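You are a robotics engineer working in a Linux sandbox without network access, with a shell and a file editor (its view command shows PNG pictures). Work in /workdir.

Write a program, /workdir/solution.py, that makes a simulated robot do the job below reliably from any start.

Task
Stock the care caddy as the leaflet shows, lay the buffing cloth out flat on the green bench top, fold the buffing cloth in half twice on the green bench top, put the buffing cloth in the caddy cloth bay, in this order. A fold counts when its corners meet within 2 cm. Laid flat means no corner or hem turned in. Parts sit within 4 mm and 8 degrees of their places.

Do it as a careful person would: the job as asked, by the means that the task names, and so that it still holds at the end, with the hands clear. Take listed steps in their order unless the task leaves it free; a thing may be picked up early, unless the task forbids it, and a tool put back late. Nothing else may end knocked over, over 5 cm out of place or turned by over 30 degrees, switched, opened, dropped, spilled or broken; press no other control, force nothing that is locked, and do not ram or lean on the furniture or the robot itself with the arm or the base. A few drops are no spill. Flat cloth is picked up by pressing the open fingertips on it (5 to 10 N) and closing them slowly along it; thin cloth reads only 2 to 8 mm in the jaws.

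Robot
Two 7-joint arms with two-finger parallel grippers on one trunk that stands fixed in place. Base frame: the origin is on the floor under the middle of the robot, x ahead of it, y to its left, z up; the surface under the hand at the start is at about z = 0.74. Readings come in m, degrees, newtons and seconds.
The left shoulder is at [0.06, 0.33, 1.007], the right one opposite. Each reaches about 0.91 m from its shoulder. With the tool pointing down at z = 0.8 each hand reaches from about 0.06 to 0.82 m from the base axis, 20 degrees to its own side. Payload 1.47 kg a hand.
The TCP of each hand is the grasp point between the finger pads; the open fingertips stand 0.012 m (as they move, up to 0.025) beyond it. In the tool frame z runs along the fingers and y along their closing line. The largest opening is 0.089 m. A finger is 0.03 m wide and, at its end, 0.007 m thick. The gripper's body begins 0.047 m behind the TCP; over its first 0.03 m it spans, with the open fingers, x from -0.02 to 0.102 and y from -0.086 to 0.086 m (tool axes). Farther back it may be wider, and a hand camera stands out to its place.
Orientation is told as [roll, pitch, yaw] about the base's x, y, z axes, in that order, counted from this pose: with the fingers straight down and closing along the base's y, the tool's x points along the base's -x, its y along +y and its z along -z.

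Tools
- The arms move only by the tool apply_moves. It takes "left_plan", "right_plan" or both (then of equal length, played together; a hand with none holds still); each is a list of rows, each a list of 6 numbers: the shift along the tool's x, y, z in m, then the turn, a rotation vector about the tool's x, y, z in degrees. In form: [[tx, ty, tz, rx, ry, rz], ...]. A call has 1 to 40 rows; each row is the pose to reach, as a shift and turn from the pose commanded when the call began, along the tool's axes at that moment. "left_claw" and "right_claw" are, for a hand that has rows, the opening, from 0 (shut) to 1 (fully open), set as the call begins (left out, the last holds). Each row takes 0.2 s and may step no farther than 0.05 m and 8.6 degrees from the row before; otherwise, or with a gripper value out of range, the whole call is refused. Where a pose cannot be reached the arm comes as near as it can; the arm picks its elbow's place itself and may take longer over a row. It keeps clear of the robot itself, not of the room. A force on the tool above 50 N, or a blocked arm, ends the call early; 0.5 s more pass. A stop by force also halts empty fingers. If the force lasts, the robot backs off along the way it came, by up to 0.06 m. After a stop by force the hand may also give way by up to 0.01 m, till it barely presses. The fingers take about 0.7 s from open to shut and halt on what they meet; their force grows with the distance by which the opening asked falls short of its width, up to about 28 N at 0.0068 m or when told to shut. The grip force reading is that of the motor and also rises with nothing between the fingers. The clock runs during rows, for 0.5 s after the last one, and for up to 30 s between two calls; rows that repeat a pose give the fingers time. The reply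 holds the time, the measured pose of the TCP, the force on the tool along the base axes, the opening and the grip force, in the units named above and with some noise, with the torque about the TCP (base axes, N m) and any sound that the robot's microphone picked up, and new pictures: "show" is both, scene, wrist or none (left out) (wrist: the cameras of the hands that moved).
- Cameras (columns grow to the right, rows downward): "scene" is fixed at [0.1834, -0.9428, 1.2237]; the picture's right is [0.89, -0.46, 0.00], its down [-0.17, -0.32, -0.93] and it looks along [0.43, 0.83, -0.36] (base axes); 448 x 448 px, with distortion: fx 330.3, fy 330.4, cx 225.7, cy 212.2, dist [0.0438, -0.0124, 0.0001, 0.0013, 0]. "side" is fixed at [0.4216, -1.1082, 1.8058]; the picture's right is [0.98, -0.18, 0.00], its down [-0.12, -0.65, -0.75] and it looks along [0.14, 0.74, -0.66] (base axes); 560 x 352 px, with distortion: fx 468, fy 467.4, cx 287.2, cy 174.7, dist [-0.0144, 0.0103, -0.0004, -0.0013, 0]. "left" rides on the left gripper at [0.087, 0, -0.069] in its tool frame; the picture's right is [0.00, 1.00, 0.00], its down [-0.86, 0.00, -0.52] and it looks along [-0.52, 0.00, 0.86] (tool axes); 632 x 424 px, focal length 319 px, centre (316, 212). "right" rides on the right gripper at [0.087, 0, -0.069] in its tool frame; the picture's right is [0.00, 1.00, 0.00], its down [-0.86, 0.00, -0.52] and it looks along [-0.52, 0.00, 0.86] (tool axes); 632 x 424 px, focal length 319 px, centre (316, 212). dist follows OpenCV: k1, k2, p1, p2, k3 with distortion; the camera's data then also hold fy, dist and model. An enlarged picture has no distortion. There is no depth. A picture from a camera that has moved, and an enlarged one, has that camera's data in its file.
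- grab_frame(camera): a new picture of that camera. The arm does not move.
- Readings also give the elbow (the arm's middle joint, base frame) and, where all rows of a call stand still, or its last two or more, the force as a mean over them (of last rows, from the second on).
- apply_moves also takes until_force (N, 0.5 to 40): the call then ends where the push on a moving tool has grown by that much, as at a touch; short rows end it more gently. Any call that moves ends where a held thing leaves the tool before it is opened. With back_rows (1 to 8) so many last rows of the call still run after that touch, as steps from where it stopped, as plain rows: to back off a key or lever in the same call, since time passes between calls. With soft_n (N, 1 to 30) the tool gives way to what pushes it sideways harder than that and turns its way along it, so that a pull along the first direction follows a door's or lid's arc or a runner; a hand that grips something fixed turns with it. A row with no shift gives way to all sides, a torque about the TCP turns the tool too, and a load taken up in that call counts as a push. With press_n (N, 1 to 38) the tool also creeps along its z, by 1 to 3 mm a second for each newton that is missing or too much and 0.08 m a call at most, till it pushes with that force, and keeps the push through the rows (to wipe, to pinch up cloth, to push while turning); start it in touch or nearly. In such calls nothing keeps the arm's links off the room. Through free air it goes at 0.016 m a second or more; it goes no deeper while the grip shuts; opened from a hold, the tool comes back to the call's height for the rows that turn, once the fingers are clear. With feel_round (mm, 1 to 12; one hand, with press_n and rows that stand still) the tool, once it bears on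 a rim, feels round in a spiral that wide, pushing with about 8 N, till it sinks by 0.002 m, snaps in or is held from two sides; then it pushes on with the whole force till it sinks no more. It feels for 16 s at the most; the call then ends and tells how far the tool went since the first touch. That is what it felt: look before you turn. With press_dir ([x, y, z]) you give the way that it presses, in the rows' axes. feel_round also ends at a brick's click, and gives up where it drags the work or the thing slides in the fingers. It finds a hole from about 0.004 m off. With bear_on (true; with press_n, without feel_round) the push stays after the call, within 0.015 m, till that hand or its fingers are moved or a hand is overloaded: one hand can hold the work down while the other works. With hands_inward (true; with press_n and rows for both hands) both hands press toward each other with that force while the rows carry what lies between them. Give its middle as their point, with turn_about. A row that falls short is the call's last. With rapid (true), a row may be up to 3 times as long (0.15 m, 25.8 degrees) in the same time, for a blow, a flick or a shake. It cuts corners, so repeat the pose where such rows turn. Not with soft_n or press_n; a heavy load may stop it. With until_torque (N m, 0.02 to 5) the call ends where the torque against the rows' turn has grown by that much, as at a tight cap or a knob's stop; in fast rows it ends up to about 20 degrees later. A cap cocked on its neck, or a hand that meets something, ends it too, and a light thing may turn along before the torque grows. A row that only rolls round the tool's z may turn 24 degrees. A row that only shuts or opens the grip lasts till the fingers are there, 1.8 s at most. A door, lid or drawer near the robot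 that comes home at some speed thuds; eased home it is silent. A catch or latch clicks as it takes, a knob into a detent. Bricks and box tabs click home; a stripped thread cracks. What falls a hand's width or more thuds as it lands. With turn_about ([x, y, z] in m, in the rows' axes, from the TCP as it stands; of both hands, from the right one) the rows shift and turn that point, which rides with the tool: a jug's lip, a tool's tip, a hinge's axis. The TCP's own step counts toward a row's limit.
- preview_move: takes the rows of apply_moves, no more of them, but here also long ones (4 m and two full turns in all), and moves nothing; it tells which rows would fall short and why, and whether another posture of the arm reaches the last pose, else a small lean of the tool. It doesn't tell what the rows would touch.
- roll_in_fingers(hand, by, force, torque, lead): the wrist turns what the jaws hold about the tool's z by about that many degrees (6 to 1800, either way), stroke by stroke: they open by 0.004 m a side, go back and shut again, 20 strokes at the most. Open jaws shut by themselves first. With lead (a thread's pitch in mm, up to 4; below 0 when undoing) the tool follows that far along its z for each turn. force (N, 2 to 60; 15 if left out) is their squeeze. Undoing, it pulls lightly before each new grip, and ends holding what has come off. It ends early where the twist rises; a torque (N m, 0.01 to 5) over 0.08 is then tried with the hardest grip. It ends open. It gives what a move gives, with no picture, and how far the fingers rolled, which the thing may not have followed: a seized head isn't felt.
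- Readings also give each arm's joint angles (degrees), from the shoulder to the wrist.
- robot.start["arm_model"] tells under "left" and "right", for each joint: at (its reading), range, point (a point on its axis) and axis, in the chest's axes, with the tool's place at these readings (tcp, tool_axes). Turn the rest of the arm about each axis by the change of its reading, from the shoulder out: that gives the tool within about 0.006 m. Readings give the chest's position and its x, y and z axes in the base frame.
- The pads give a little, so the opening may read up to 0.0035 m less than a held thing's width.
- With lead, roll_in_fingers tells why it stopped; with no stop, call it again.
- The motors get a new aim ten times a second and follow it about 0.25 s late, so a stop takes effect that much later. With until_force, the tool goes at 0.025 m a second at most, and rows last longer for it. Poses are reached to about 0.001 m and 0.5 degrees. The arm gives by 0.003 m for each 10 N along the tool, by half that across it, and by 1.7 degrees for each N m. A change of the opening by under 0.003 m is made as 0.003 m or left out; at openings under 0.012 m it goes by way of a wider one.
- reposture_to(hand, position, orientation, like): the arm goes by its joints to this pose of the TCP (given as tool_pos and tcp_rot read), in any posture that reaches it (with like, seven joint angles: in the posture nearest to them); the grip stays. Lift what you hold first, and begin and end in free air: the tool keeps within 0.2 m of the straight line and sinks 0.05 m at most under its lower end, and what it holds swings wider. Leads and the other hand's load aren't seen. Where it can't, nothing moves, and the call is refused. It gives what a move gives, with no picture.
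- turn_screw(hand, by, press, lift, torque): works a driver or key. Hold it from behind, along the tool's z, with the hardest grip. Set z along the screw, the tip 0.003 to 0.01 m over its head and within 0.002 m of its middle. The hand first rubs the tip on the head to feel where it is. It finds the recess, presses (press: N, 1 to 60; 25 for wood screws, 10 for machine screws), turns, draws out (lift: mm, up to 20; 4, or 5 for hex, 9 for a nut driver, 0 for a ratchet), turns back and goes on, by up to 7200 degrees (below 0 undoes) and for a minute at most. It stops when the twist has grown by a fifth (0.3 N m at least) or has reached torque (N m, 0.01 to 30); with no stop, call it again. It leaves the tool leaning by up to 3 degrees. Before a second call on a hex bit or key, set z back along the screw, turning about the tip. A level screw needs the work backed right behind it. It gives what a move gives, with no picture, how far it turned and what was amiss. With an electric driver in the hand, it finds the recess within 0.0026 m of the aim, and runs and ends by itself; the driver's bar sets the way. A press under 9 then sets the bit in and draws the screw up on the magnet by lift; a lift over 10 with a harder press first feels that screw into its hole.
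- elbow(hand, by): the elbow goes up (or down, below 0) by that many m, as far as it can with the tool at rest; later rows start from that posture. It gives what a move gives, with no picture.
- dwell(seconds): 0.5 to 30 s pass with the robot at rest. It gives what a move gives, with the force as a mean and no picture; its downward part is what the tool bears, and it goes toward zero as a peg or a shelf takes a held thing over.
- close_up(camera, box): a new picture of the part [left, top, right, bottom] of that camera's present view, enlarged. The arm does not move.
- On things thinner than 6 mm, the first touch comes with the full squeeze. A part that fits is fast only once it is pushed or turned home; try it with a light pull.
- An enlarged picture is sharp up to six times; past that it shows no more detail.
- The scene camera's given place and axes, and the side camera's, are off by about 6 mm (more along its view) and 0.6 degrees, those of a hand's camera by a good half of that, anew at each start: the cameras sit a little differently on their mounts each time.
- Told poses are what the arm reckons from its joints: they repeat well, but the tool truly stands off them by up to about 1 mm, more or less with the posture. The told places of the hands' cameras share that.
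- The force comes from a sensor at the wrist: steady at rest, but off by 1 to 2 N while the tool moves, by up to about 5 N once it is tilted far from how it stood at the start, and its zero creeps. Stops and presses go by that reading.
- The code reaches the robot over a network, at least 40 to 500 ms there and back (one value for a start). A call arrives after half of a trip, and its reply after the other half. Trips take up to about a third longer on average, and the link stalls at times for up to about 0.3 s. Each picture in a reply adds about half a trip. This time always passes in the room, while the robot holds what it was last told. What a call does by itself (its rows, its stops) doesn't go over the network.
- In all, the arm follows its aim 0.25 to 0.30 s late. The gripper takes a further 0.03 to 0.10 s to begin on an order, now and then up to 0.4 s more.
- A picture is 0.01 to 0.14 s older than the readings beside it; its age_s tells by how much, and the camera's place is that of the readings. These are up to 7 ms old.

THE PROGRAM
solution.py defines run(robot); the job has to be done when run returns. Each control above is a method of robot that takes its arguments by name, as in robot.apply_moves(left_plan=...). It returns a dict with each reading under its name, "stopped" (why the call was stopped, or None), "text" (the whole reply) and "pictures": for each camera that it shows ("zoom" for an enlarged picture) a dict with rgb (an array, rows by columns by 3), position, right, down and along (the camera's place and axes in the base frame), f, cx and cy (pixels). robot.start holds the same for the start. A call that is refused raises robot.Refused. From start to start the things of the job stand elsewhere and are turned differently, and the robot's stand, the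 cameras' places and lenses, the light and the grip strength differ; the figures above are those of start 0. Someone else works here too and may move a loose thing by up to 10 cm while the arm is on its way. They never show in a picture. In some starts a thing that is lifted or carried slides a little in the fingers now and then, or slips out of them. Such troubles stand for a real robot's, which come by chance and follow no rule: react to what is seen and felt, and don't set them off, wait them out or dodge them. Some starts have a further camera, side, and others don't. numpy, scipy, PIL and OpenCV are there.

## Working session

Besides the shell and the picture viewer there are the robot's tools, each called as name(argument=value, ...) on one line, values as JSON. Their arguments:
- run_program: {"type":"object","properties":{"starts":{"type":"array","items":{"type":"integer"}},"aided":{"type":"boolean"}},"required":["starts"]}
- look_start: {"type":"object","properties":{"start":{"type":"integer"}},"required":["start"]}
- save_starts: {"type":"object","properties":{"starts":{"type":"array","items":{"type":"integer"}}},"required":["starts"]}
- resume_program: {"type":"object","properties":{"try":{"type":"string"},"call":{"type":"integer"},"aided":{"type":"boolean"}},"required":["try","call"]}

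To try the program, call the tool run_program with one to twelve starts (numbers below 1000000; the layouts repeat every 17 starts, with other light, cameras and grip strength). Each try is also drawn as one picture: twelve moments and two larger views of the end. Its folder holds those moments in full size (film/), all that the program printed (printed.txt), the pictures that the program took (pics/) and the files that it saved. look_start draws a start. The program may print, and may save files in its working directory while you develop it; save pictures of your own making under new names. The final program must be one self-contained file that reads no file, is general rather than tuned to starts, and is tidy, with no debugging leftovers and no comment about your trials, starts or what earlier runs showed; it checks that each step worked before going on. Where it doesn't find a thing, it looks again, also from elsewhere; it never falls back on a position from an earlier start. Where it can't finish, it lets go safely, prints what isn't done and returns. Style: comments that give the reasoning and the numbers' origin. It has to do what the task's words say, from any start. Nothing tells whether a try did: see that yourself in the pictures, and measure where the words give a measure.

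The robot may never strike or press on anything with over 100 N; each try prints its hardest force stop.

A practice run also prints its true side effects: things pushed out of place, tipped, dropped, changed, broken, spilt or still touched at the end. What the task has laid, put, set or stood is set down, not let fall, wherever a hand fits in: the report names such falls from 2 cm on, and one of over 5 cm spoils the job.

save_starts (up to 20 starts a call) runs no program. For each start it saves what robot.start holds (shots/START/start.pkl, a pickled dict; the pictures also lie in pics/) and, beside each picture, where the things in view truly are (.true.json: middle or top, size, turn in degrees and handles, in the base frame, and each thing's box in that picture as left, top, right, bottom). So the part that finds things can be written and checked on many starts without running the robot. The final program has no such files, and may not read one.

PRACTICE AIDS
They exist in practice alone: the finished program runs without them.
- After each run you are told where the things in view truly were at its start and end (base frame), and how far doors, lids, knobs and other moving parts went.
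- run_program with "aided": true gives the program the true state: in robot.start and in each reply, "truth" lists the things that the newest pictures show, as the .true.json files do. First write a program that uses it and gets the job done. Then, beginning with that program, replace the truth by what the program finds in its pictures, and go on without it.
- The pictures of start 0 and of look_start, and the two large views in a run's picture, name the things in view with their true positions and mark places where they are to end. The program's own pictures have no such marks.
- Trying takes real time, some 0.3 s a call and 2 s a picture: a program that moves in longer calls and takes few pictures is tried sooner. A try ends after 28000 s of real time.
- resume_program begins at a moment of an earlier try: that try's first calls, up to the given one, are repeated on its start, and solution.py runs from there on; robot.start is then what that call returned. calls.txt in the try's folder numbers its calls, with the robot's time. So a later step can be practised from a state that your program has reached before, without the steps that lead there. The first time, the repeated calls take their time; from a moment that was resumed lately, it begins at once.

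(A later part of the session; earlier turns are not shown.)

View /workdir/v/a.png

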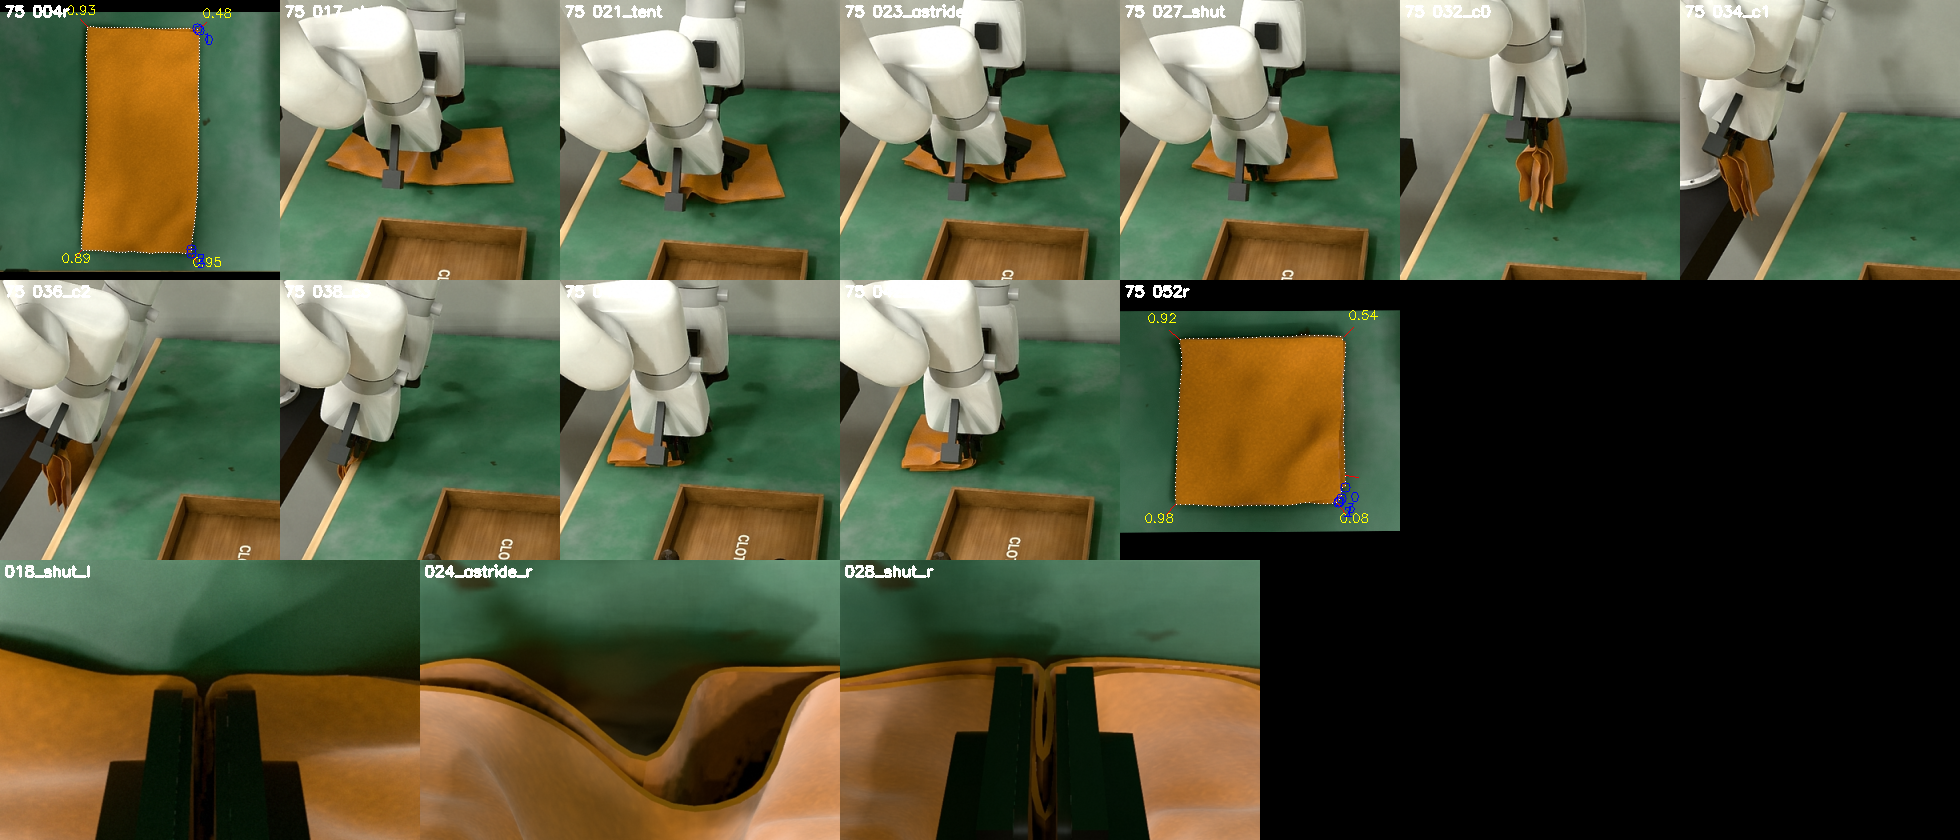

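```bash
cd /workdir && cp -r dev dev_bak18 && wc -l dev/*.py && sed -n 1,450p dev/g_cloth.py
```

```text
   445 dev/a_motion.py
   209 dev/b_view.py
    51 dev/c1.py
    21 dev/c2.py
   475 dev/c_find.py
   287 dev/d_bench.py
    43 dev/dbg.py
    27 dev/e1.py
    34 dev/e2.py
    10 dev/e3.py
    10 dev/e3h.py
    21 dev/e4.py
    16 dev/e5.py
   414 dev/e_stock.py
     2 dev/ed.py
   183 dev/f_cloth.py
    34 dev/fake.py
    13 dev/fitik.py
   869 dev/g_cloth.py
    15 dev/h_run.py
    33 dev/kin0.py
    38 dev/ld.py
    61 dev/lib0.py
    15 dev/m2.py
    26 dev/mkres.py
     4 dev/quiet.py
    18 dev/r1.py
    10 dev/r2.py
    23 dev/r3.py
    13 dev/res.py
    18 dev/rows.py
    15 dev/show.py
    21 dev/story.py
    29 dev/sum.py
     8 dev/t_br.py
    39 dev/t_cad.py
     6 dev/t_cal.py
     9 dev/t_cm.py
    25 dev/t_col.py
    26 dev/t_col2.py
    12 dev/t_edge.py
     8 dev/t_er.py
    19 dev/t_f1.py
    13 dev/t_f2.py
    22 dev/t_f3.py
     7 dev/t_find.py
    12 dev/t_h2.py
    19 dev/t_heap.py
     7 dev/t_ih.py
    19 dev/t_item.py
    16 dev/t_item2.py
    10 dev/t_kin.py
    13 dev/t_l.py
     5 dev/t_l2.py
    18 dev/t_l3.py
    15 dev/t_lay.py
    18 dev/t_m.py
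     9 dev/t_near.py
     8 dev/t_o.py
    66 dev/t_plan.py
    11 dev/t_prof.py
    12 dev/t_prof2.py
    14 dev/t_reach.py
    11 dev/t_rect.py
     7 dev/t_rep.py
    18 dev/t_rep2.py
     9 dev/t_rep3.py
    15 dev/t_rep4.py
     6 dev/t_s.py
    21 dev/t_tab.py
    13 dev/t_two.py
    16 dev/t_two2.py
     6 dev/t_two3.py
    14 dev/t_two4.py
    21 dev/t_v.py
    13 dev/t_w23.py
     4 dev/t_who.py
    31 dev/t_why.py
    19 dev/t_why2.py
    31 dev/t_why3.py
    17 dev/t_why4.py
    12 dev/t_wood.py
     6 dev/t_ws.py
     1 dev/v.py
    25 dev/wp.py
    21 dev/wr.py
    25 dev/x0.py
    14 dev/x1.py
    10 dev/x10.py
    32 dev/x11.py
    14 dev/x12.py
    11 dev/x13.py
    14 dev/x14.py
    14 dev/x15.py
    10 dev/x16.py
    18 dev/x17.py
    22 dev/x18.py
    32 dev/x19.py
    21 dev/x2.py
    22 dev/x20.py
    25 dev/x21.py
    10 dev/x22.py
    55 dev/x23.py
    36 dev/x24.py
    68 dev/x25.py
    16 dev/x26.py
    37 dev/x27.py
    95 dev/x28.py
    15 dev/x29.py
    28 dev/x3.py
    25 dev/x30.py
    17 dev/x31.py
    24 dev/x32.py
    27 dev/x4.py
    36 dev/x5.py
    32 dev/x6.py
     9 dev/x7.py
    23 dev/x8.py
    18 dev/x9.py
    10 dev/xs.py
  5171 total


# ---------------------------------------------------------------------------
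# Handling the cloth
# ---------------------------------------------------------------------------
def fingertips(point, rot):
    """The hand's pose with its nearly shut fingertips at that point. When it leans,
    the tips (0.03 by 0.024 m) come lowest with one corner, so that goes there."""
    low = -np.sign(rot[2, 0]) * rot[:, 0]
    corner = at(min(0.011, 0.065 * abs(low[2])) * low, 0.014 * low[2] - 0.012 * abs(rot[2, 1]))
    return point - tip_length(0.01) * rot[:, 2] - corner, rot


def part_of(paths, first, last):
    return {hand: path[first:last] for hand, path in paths.items()}


class Fingers:
    """Plans and makes the hands' moves with the cloth. A path is a list of poses: above the
    place where the fingers take hold, on that place, and then on to where they let go."""

    BITE = 0.045        # the fingers are set down this far apart: a much shorter span will not buckle
    PRESS = 7.0         # N, of the 5 to 10 that the task gives
    WIDE, FIRM = 0.061, 13.0        # the same for two layers: they take a longer span, and the lower one more grip
    LIGHT = 2.5         # N: too little to drag the lower of two layers along
    BESIDE = 0.008      # a finger that is to miss the cloth is set down this far from its edge
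    BARE = 0.001        # the jaws read more than this on any cloth,
    PLEAT = 0.0018      # more than this on a pleat,
    SINGLE = 0.0037     # and no more than this on a pleat of one layer
    DOUBLE = 0.0028     # and more than this on a pleat of two
    LAYER = 0.0014      # the height of a layer under a fingertip
    # For a scoop of so many layers: the push (N), the most that the hand is tipped (radians), and the
    # range of the jaws' reading. The edge comes up as a pleat or, half as thick, upright.
    SCOOPS = {1: (5, 0.03, 0.0012, 0.0048), 2: (7, 0.12, 0.0023, 0.0068), 4: (6, 0.035, 0.005, 0.02)}
    BENT = np.radians(36)       # an elbow that is bent less leaves the arm no reach in reserve

    def __init__(self, bench):
        self.bench, self.rig = bench, bench.rig
        self.front = bench.caddy.pose[0] - 0.25 if bench.front is None else bench.front
        self.holding = []       # the hands that have the cloth

    def fingertip(self, hand):
        pos, rot = self.rig.pose(hand)
        return pos + tip_length(0.01) * rot[:, 2]

    def held(self, hands=None):
        return all(self.rig.opening(hand) > self.BARE for hand in hands or self.holding)

    # -- planning -----------------------------------------------------------------------
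    def clear(self, pose, opening):
        hand, (pos, rot) = hand_points(opening, 0.02), pose
        # `fingertips` has reckoned with the length of the shut fingers.
        pos = pos + (tip_length(0.01) - tip_length(opening)) * rot[:, 2]
        points = pos + hand @ rot.T
        # The caddy's place is known to some 3 mm; a finger that is lower than its rim keeps twice that from it.
        rim = self.bench.caddy.distance(at((0, 0), Caddy.TOP - 0.008) + points[points[:, 2] < Caddy.TOP - 0.006] * (1, 1, 0))
        return (self.bench.clearance(hand, [(pos + 0.004 * UP, rot)]) > 0.002 and rim.min(initial=1) > 0.006
                and all(block.distance(points).min() > 0.012 for block in self.rig.obstacles))

    def reach(self, hand, point, yaw, opening, partner, least):
        """The pose with the fingertips at the point, leant as little as its reach and the room allow; or None. To press
        on the cloth both fingertips have to be level, so there it leans only about the closing line. With the other hand close by
        at the heading `partner`, the wrist leans away from it, by `least` degrees at least; and away from the trunk, to spare the elbow."""
        rig, outward = self.rig, at(point - self.rig.chain[hand].shoulder, 0)
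        toward = bearing(outward) + 180 * (np.linalg.norm(outward) < 0.45) if partner is None else partner
        tilt = 0 if partner is None else np.radians(np.interp(point[0], (0.2, 0.4), (30, 0))) * abs(heading(partner)[1])
        if point[2] < self.bench.caddy.height(point) + 0.003:
            toward, tilt = yaw + 180 * (abs(wrap(toward - yaw)) > 90), 0
        for lean in range(least, 41, 10):
            pose = fingertips(point, turn(heading(90), tilt) @ attitude(yaw, lean, toward))
            q = rig.chain[hand].posture(*pose, rig.SWIVELS[hand][0])
            if q is None or q[3] < self.BENT or rig.off_the_room(*rig.chain[hand].spheres(q)) < 0.012:
                continue
            if rig.slack({hand: q}, [hand]) > 0.04 and self.clear(pose, opening):
                return pose
        return None

    def route(self, hand, points, yaw, turned=0.0, openings=(BITE, 0.02), partner=None, least=0, turning=(1, 3)):
        """The path on which a hand comes down on the first point and goes through the others, turning by so many degrees
        between the two poses that `turning` numbers; or None. The openings are those at the first point and at the last."""
        poses = []
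        aside = (0, -0.07 * (hand == "right" and "left" in self.holding), 0)     # from under the left forearm
        for i, point in enumerate([at(points[0], HOVER - 0.04) + aside] + points):
            by = np.interp(i, turning, (0, turned))
            opening = openings[0] if i < 2 else openings[1] if i == len(points) else 0.01
            lean = np.broadcast_to(least, len(points) + 1)[i]
            poses.append(self.reach(hand, point, yaw + by, opening, None if partner is None else partner + by, lean))
            if poses[-1] is None or points[0][0] < self.front + 0.005:
                return None
        return poses

    def routes(self, hand, points, closing, *args, **options):
        """The paths for fingers that close along that heading, with the camera on either side; the more upright first."""
        yaws = sorted((closing + 90, closing - 90), key=lambda yaw: abs(wrap(yaw - 205)))
        routes = filter(None, (self.route(hand, points, yaw, *args, **options) for yaw in yaws))
        return sorted(routes, key=lambda poses: round(poses[1][1][2, 2], 1))

    def plan(self, routes):
        """Of each hand's routes, the first that go together, and the joint angles to begin them with."""
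        for order in sorted(itertools.product(*(range(len(r)) for r in routes.values())), key=sum):
            paths = {hand: routes[hand][i] for hand, i in zip(routes, order)}
            joints = self.rig.rehearse(paths)
            if joints is not None:
                return paths, joints
        return None

    def plan_for_one(self, points, *args, **options):
        """A plan for the hand that stays more upright on its way through the points; or None."""
        options = [(round(path[1][1][2, 2] + path[-1][1][2, 2], 2), hand, path) for hand in HANDS[::-1]
                   for path in self.routes(hand, points, *args, **options)]
        for _, hand, path in sorted(options, key=lambda o: o[0]):
            self.bench.park(OTHER[hand])
            plan = self.plan({hand: [path]})
            if plan is not None:
                return plan
        return None

    # -- taking hold ----------------------------------------------------------------------
    def bring(self, paths, joints, bite):
        """Bring the fingertips, that far open, to 0.02 m above the paths' second poses."""
        bench, rig = self.bench, self.rig
        hands = [hand for hand in HANDS[::-1] if hand in paths]

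        def travel(order):
            for hand in order:
                for raised in (0, 0.15, 0):
                    bench.travel(hand, (paths[hand][0][0] + raised * UP, paths[hand][0][1]), grip=bite)
                    if rig.swing_elbow(hand, joints[hand]) and not raised:
                        break

        try:
            travel(hands)
        except Failed:      # the hand that came first is in the other's way
            if self.holding:
                raise
            bench.park("right")
            travel(hands[::-1])
        rig.play(self.above(paths, bite, 0.02), step=0.03)

    @staticmethod
    def above(paths, bite, height):
        return {hand: [(path[1][0] + (height + tip_length(bite) - tip_length(0.01)) * UP, path[1][1])] for hand, path in paths.items()}

    def touch(self, paths, bite, press):
        self.rig.play(self.above(paths, bite, 0.003), step=0.005, until_force=4)
        self.holding = self.holding + list(paths)
        self.rig.grip(list(paths), bite, rows=4, press_n=press)

    def press_on(self, paths, joints, bite, press):
        """Set the open fingertips on the cloth, at the paths' second poses."""
        self.bring(paths, joints, bite)
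        self.touch(paths, bite, press)

    def pinch(self, paths, joints, press, thickest=1.0):
        """Pinch up the cloth from above. False, with the cloth smoothed down again and the hands
        clear, if a hand has nothing, or only the bare hem, which would slip out; or too much."""
        rig, hands = self.rig, list(paths)
        self.press_on(paths, joints, self.BITE, press)
        rig.grip(hands, 0.0, rows=5, press_n=press)
        self.debug("shut", hands)
        empty = [hand for hand in hands if rig.opening(hand) <= self.PLEAT]
        if empty and press == self.LIGHT:
            for opening in (self.BITE, 0.0):
                rig.grip(empty, opening, rows=5, press_n=self.PRESS)
            self.debug("shut", hands)
        if all(self.PLEAT < rig.opening(hand) <= thickest for hand in hands):
            return True
        rig.grip(hands, self.BITE, rows=4, press_n=3)
        self.lift_off(hands)
        return False

    def pinch_double(self, paths, joints, first):
        """Take both layers of the strip by its middle line. The first hand pinches at the fold, which ties the two, pressing hard till
        they have buckled. Raised a little, the strip stands up as a level ridge, one layer nested in the other. The other hand
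        closes on that in the air: on the bench it would draw in more of the upper layer. False, with the hands clear, if it fails."""
        rig, second, still = self.rig, OTHER[first], {first: np.zeros(3)}
        self.bring(paths, joints, self.WIDE)
        self.touch({first: paths[first]}, self.WIDE, self.FIRM)
        self.slide(still, self.WIDE - np.array([0, 0.005, 0.013, 0.025]), self.FIRM)
        self.debug("ridge", [first])
        self.slide(still, np.linspace(self.WIDE - 0.025, 0.013, 3), 6)
        rig.grip(first, 0.0, rows=5, press_n=6)
        self.debug("shut", [first])
        if rig.opening(first) < self.DOUBLE:
            self.slide(still, np.linspace(0.012, self.WIDE + 0.01, 4), 5)
            self.lift_off()
            return False
        rig.grip(second, FULL_OPENING)
        rig.insist({first: paths[first][2:3]}, step=0.015)
        self.debug("tent", [first])
        self.holding = list(HANDS)
        for hand in (second, first):
            # A pleat that props the jaws open is doubled in itself. Let go, it springs into a plain one.
            if rig.opening(hand) > self.variant("propped", 0.006):
                if hand == first:
                    rig.grip(hand, 0.05, rows=2)
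                rig.insist({hand: [(paths[hand][2][0] - self.variant("deeper", 0.005) * UP * (hand == first), paths[hand][2][1])]}, step=0.02)
                self.debug("astride", [hand])
                rig.grip(hand, 0.03, rows=1)
                rig.grip(hand, 0.0, rows=3)
                self.debug("shut", [hand])
        return True

    def slide(self, stays, openings, press, rotation=None):
        """Go from the first of these openings through the others, pressing on the cloth. Of each hand, the
        finger on the side `stays` remains where it is. `rotation` gives the hand's axes at each opening."""
        rig = self.rig
        for before, opening in zip(openings, openings[1:]):
            paths = {}
            for hand, stay in stays.items():
                pos, rot = rig.pose(hand)
                side, after = np.sign(rot[:, 1] @ stay) / 2, rot if rotation is None else rotation(hand, opening)
                finger = pos + rot @ (0, side * before, tip_length(before))
                paths[hand] = [(finger - after @ (0, side * opening, tip_length(opening)), after)]
            rig.play(paths, step=0.011, grip=opening, hold=1, anyway=True, press_n=press)

    def scoop_point(self, edge, inward, taken):
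        return at(edge + (taken - self.BESIDE) / 2 * inward, BENCH)

    def scoop(self, plan, inwards, taken, layers):
        """Pinch up all the layers at an edge; from above, a pinch gets the top one alone. One finger holds them down, and
        the other, set on the bench beside the edge, pushes them up into a pleat. False, with the hands clear, if that fails."""
        rig, bite, (paths, joints), hands = self.rig, taken + self.BESIDE, plan, list(inwards)
        press, steepest, thinnest, thickest = self.SCOOPS[layers]

        def tipped(hand, opening):
            """So that the outer finger stays on the bench, lower than the inner one by the layers' height."""
            angle = min(layers * self.LAYER / (opening + 0.007), steepest)
            return turn(np.cross(inwards[hand], UP), angle) @ paths[hand][1][1]

        down = {hand: [path[0], (path[1][0] + tip_length(bite) * (path[1][1] - tipped(hand, bite))[:, 2], tipped(hand, bite))]
                for hand, path in paths.items()}
        self.press_on(down, joints, bite, press)
        self.slide(inwards, np.linspace(bite, 0, int(bite / 0.01) + 2), press, tipped)
        rig.grip(hands, 0, rows=4, press_n=press)
        self.debug("scoop", hands)
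        # The hem may butt on the outer finger and prop the jaws open. Met aslant, it folds.
        for hand, twist in itertools.product(hands, (20, -20)):
            if rig.opening(hand) > thickest:
                rig.grip(hand, 0.02, rows=3, press_n=2)
                rot = turn(UP, np.radians(twist)) @ tipped(hand, 0.02)
                rig.go(hand, self.fingertip(hand) - tip_length(0.01) * rot[:, 2], rot, anyway=True)
                rig.grip(hand, 0, rows=5, press_n=press)
                self.debug("scoop", [hand])
        if all(thinnest < rig.opening(hand) <= thickest for hand in hands):
            return True
        self.undo(inwards, taken)
        return False

    def undo(self, inwards, taken):
        """Open from a scoop as it was shut, which spreads the pleat out again."""
        self.slide(inwards, np.linspace(0.012, taken + self.BESIDE + 0.01, 4), 3)
        self.lift_off()

    def feel(self, plan):
        """The heights of the shut fingertips pressed on each place of the path. Each layer under them adds to it."""
        rig, ((hand, path),), heights = self.rig, plan[0].items(), []
        self.press_on(*plan, bite=0.0, press=5)
        for pos, rot in path[1:]:
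            if heights:
                rig.insist({hand: [(rig.pose(hand)[0] + 0.03 * UP, rot), (pos + 0.03 * UP, rot), (pos + 0.012 * UP, rot)]}, step=0.03)
                rig.go(hand, pos, rot, step=0.005, until_force=4, anyway=True)
            rig.grip(hand, 0.0, rows=5, press_n=5)
            heights.append(rig.pose(hand)[0][2] - pos[2])
        self.lift_off()
        return heights

    # -- carrying and letting go ----------------------------------------------------------
    def carry(self, paths, step=0.02):
        """Move the hands that hold the cloth. Where it slips from one, they go on all the same:
        every path ends with the cloth on the bench, well back from the edge."""
        for _ in range(3):
            if not self.rig.prepare(paths):
                raise Failed("the arms have no clear way with the cloth")
            stopped = self.rig.play(paths, step=step)["stopped"]
            self.debug("carried", list(paths))
            if not stopped:
                return
            if self.held():
                break
            paths = part_of(paths, -2, None)
        raise Failed("an arm was stopped with the cloth")

    def unroll(self, paths, pat=False):
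        """Open a little, and go on to the paths' last poses: the finger that trails pushes the pleat over."""
        hands = list(paths)
        self.debug("laid", hands)
        self.rig.grip(hands, 0.02, rows=2)
        self.rig.insist(part_of(paths, -1, None), step=0.01)
        if pat:
            self.rig.grip(hands, 0.02, rows=6, press_n=self.PRESS)
        self.lift_off(hands)

    def lift_off(self, hands=None):
        rig, hands = self.rig, hands or self.holding
        self.holding = [hand for hand in self.holding if hand not in hands]
        paths = {}
        for hand in hands:
            # A wrist at full stretch cannot rise; leaning the fingers outward brings it nearer.
            pos, rot = rig.pose(hand)
            lean = np.clip(np.radians(55) - rig.joints()[hand][3], 0, 0.2)
            paths[hand] = [(pos + 0.05 * UP, turn(unit(np.cross(pos - rig.chain[hand].shoulder, UP)), lean) @ rot)]
        rig.insist(paths, step=0.02)

    def set_down(self):
        """Lower what the hands still hold onto the bench, and let it go."""
        rig = self.rig
        for hand in self.holding:
            pos, rot = rig.pose(hand)
            path = {hand: [fingertips(at((max(pos[0], self.front + 0.1), pos[1]), self.bench.caddy.height(pos) + 0.02), rot)]}
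            if path[hand][0][0][2] < pos[2] and rig.prepare(path):
                rig.play(path, step=0.02, until_force=8)
        if self.holding:
            rig.grip(self.holding, self.BITE, rows=2)
            self.lift_off()


class Cloth(Fingers):
    """Lays the cloth flat, folds it and puts it away, with a look at it between any two moves.

    A pinch leaves a pleat in the jaws. So a hem is always carried over the rest of the cloth, which then trails
    behind the hands, and they go on when they have opened: the pleat unrolls forward, and no hem stays turned in."""

    HANGING = SIDE - Fingers.BITE               # from a pinch at a hem, so much hangs; the rest is in the jaws
    DRAWN = SIDE * np.sqrt(2) - Fingers.BITE    # and so much from a pinch at a corner

    def __init__(self, bench):
        super().__init__(bench)
        # The cloth's place is on the green top between the caddy and the wall, with room for a finger
        # all round. `near` is the x of its near hem, where the elbows still bend well, and `right` the y of its right one.
        self.near = max(self.front + 0.033, 0.29)
        self.right = 0.05 + max(bench.caddy.point((s * Caddy.HALF[0], Caddy.HALF[1]), 0)[1] for s in (1, -1))
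        self.middle = np.array([self.near + SIDE / 2, self.right + SIDE / 2, BENCH])
        # Drawn up over the bench's edge, 0.02 m in front of the green top, a hanging hem is combed
        # straight. The hands lower it at this x, as far out as the robot's own stand leaves room.
        self.edge = max(self.front - 0.055, 0.19)
        self.aside = max(self.right - 0.13, 0)      # close to its shoulder, the left arm is cramped any farther left
        self.spot = self.middle + (0.06, 0.03, 0)      # where to look for it first
        self.spent = []         # since it was last moved: points by which it could not be taken,
        self.wiped = []         # where it was wiped (from its middle) with its area before that,
        self.shifts = 0         # how often it has been slid along,
        self.misses = 0         # and how often a scoop has been tried at it
        self.known = []         # where its own corners are known to lie
        self.cornered = []      # the hands that hold it by one of its own corners, the surest last
        self.joins = 0          # how often a hand has reached for it since both were free
        self.way = heading(0)   # the way along which it was last trailed
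        self.rest = None        # the path on which a hand that has kept its hold would have let go
        self.opened = False     # whether it lay mostly open already before it was last laid
        self.folds = None       # how often it has been folded since it lay flat; None if it is in disorder
        self.spines = []        # the ways that its folds face

    def moved(self, spot):
        self.spot, self.rest = spot, None
        self.spent, self.wiped, self.known, self.shifts, self.misses = [], [], [], 0, 0

    # -- seeing -------------------------------------------------------------------
    def viewpoint(self, hand, spot):
        """A pose of that hand whose camera has the spot half a metre below it and 8 degrees
        above its axis, which is the middle of what the fingers leave free; or None."""
        own = heading(90 if hand == "left" else -90)
        options = itertools.product((0, 0.08, 0.16, 0.24), (20, 30, 40, 10), (0.52, 0.45), (180, 180 - 25 * own[1]))
        for aside, lean, height, yaw in sorted(options, key=lambda o: np.hypot(o[0], 0.008 * (o[1] - 24)) - o[2]):
            rot = attitude(yaw, lean, yaw + 180)
            eye = at(spot, BENCH + height) + height * np.tan(np.radians(lean - 23)) * heading(yaw) + aside * own
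            pose = eye - rot @ CAMERA_AT, rot
            joints = next(self.rig.postures({hand: pose}, choices=1, room=0.05), None)
            if joints is not None and joints[hand][3] > self.BENT:
                return pose
        return None

    def hover(self, spot):
        """Bring a free hand's camera over the spot; the right one's is the better known. Gives that hand."""
        for hand in HANDS[::-1]:
            if hand not in self.holding:
                if not self.holding:
                    self.bench.park(OTHER[hand])
                pose = self.viewpoint(hand, spot)
                if pose is not None:
                    self.bench.travel(hand, pose, grip=FULL_OPENING, hold=1)
                    return hand
        raise Failed("no hand can get its camera over the cloth")

    def outline(self, hand, view, z):
        rig, other = self.rig, OTHER[hand]
        pos, rot = rig.pose(other)
        arm = [pos + box_points(box, 0.05) @ rot.T for box in hand_boxes(rig.opening(other))]
        arm += [centre + radius * np.vstack([np.eye(3), -np.eye(3)]) * 1.3
                for centre, radius in zip(*rig.chain[other].spheres(rig.joints()[other])) if radius]
        mask = view.without(arm, base=self.bench.mask(view))
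        pixels = Outline.paint(view, mask, view.without([self.bench.caddy.corners()], base=np.ones_like(mask)) == 0)
        return None if pixels is None else Outline(view, pixels, mask, z)

    def look(self):
        """The cloth's outline, from above and enlarged."""
        rig = self.rig
        for spot in (self.spot, self.middle, self.middle + (0.1, 0.15, 0), self.middle + (0, -0.25, 0)):
            for last in (False, False, True):
                z = self.bench.caddy.height(spot) + (0.002, 0.004, 0.008)[self.folds or 0]      # the height of its edges
                hand = self.hover(spot)
                view = hand_view(rig, hand)
                outline = self.outline(hand, view, z)
                if outline is None:
                    break
                if outline.whole or last or self.holding or np.linalg.norm((outline.middle - spot)[:2]) < 0.02:
                    self.spot = outline.middle
                    rows, columns = np.nonzero(outline.pixels)
                    box = np.clip([columns.min() - 14, rows.min() - 14, columns.max() + 14, rows.max() + 14],
                                  0, view.rgb.shape[1::-1] * 2)
                    view = hand_view(rig, hand, rig.call("close_up", camera=hand, box=box.tolist()))
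                    return self.outline(hand, view, z) or outline
                spot = outline.middle
        raise Failed("the cloth is not to be seen")

    def neat(self, outline, folds):
        """Whether this is the outline of the cloth lying flat (0), or in half once or twice. A hem
        turned in makes a side short. Corners 0.02 m apart make a side of the fold 0.01 m long."""
        corners, stray = outline.quadrangle()
        sides = np.linalg.norm(corners - np.roll(corners, 1, 0), axis=1)
        sizes = SIDE * np.array([(1, 1, 1, 1), (1, 0.5, 1, 0.5), (0.5, 0.5, 0.5, 0.5)][folds])
        off = min(np.abs(sides - np.roll(sizes, shift)).max() for shift in (0, 1))
        skew = abs(np.linalg.norm(corners[0] - corners[2]) - np.linalg.norm(corners[1] - corners[3]))
        return outline.whole and stray < (0.011, 0.016, 0.016)[folds] and off < (0.01, 0.014, 0.014)[folds] and skew < 0.02

    def loose_corners(self, outline):
        """The corners of the folded cloth's outline at which its own corners lie: those away from the folds."""
        corners = outline.quadrangle()[0]
        return corners[np.argsort(corners @ sum(self.spines[:self.folds]))[:3 - self.folds]]

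    def stacked(self, outline):
        """Whether all four layers reach into the loose corner, which no picture from above can
        tell. The fingertips are pressed on its last 0.014 m either way, and then farther in."""
        corners, (corner,) = outline.quadrangle()[0], self.loose_corners(outline)
        sides = sorted(corners - corner, key=np.linalg.norm)[1:3]
        for along, across in sorted(itertools.permutations(map(unit, sides)), key=lambda ways: abs(ways[0][0])):
            point = at(corner + 0.007 * along - 0.001 * across, self.bench.caddy.height(outline.centre))
            plan = self.plan_for_one([point, point + 0.03 * along + 0.04 * across], bearing(along), openings=(0.0, 0.0))
            if plan is not None:
                edge, within = self.feel(plan)
                self.debug("felt", [], (edge * 10, within * 10))
                return edge > within - 0.7 * self.LAYER
        return True

    def tips(self, outline):
        """The outline's tips. Where a fold ends it may look like a corner, so what is known counts for more."""
        tips = outline.tips()
        for tip in tips if len(self.known) else ():
            tip.merit = 1.0 if np.linalg.norm((self.known - tip.point)[:, :2], axis=1).min() < 0.025 else 0.1 * tip.merit
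        return tips

    # -- finding two corners of a hem -----------------------------------------------------
```

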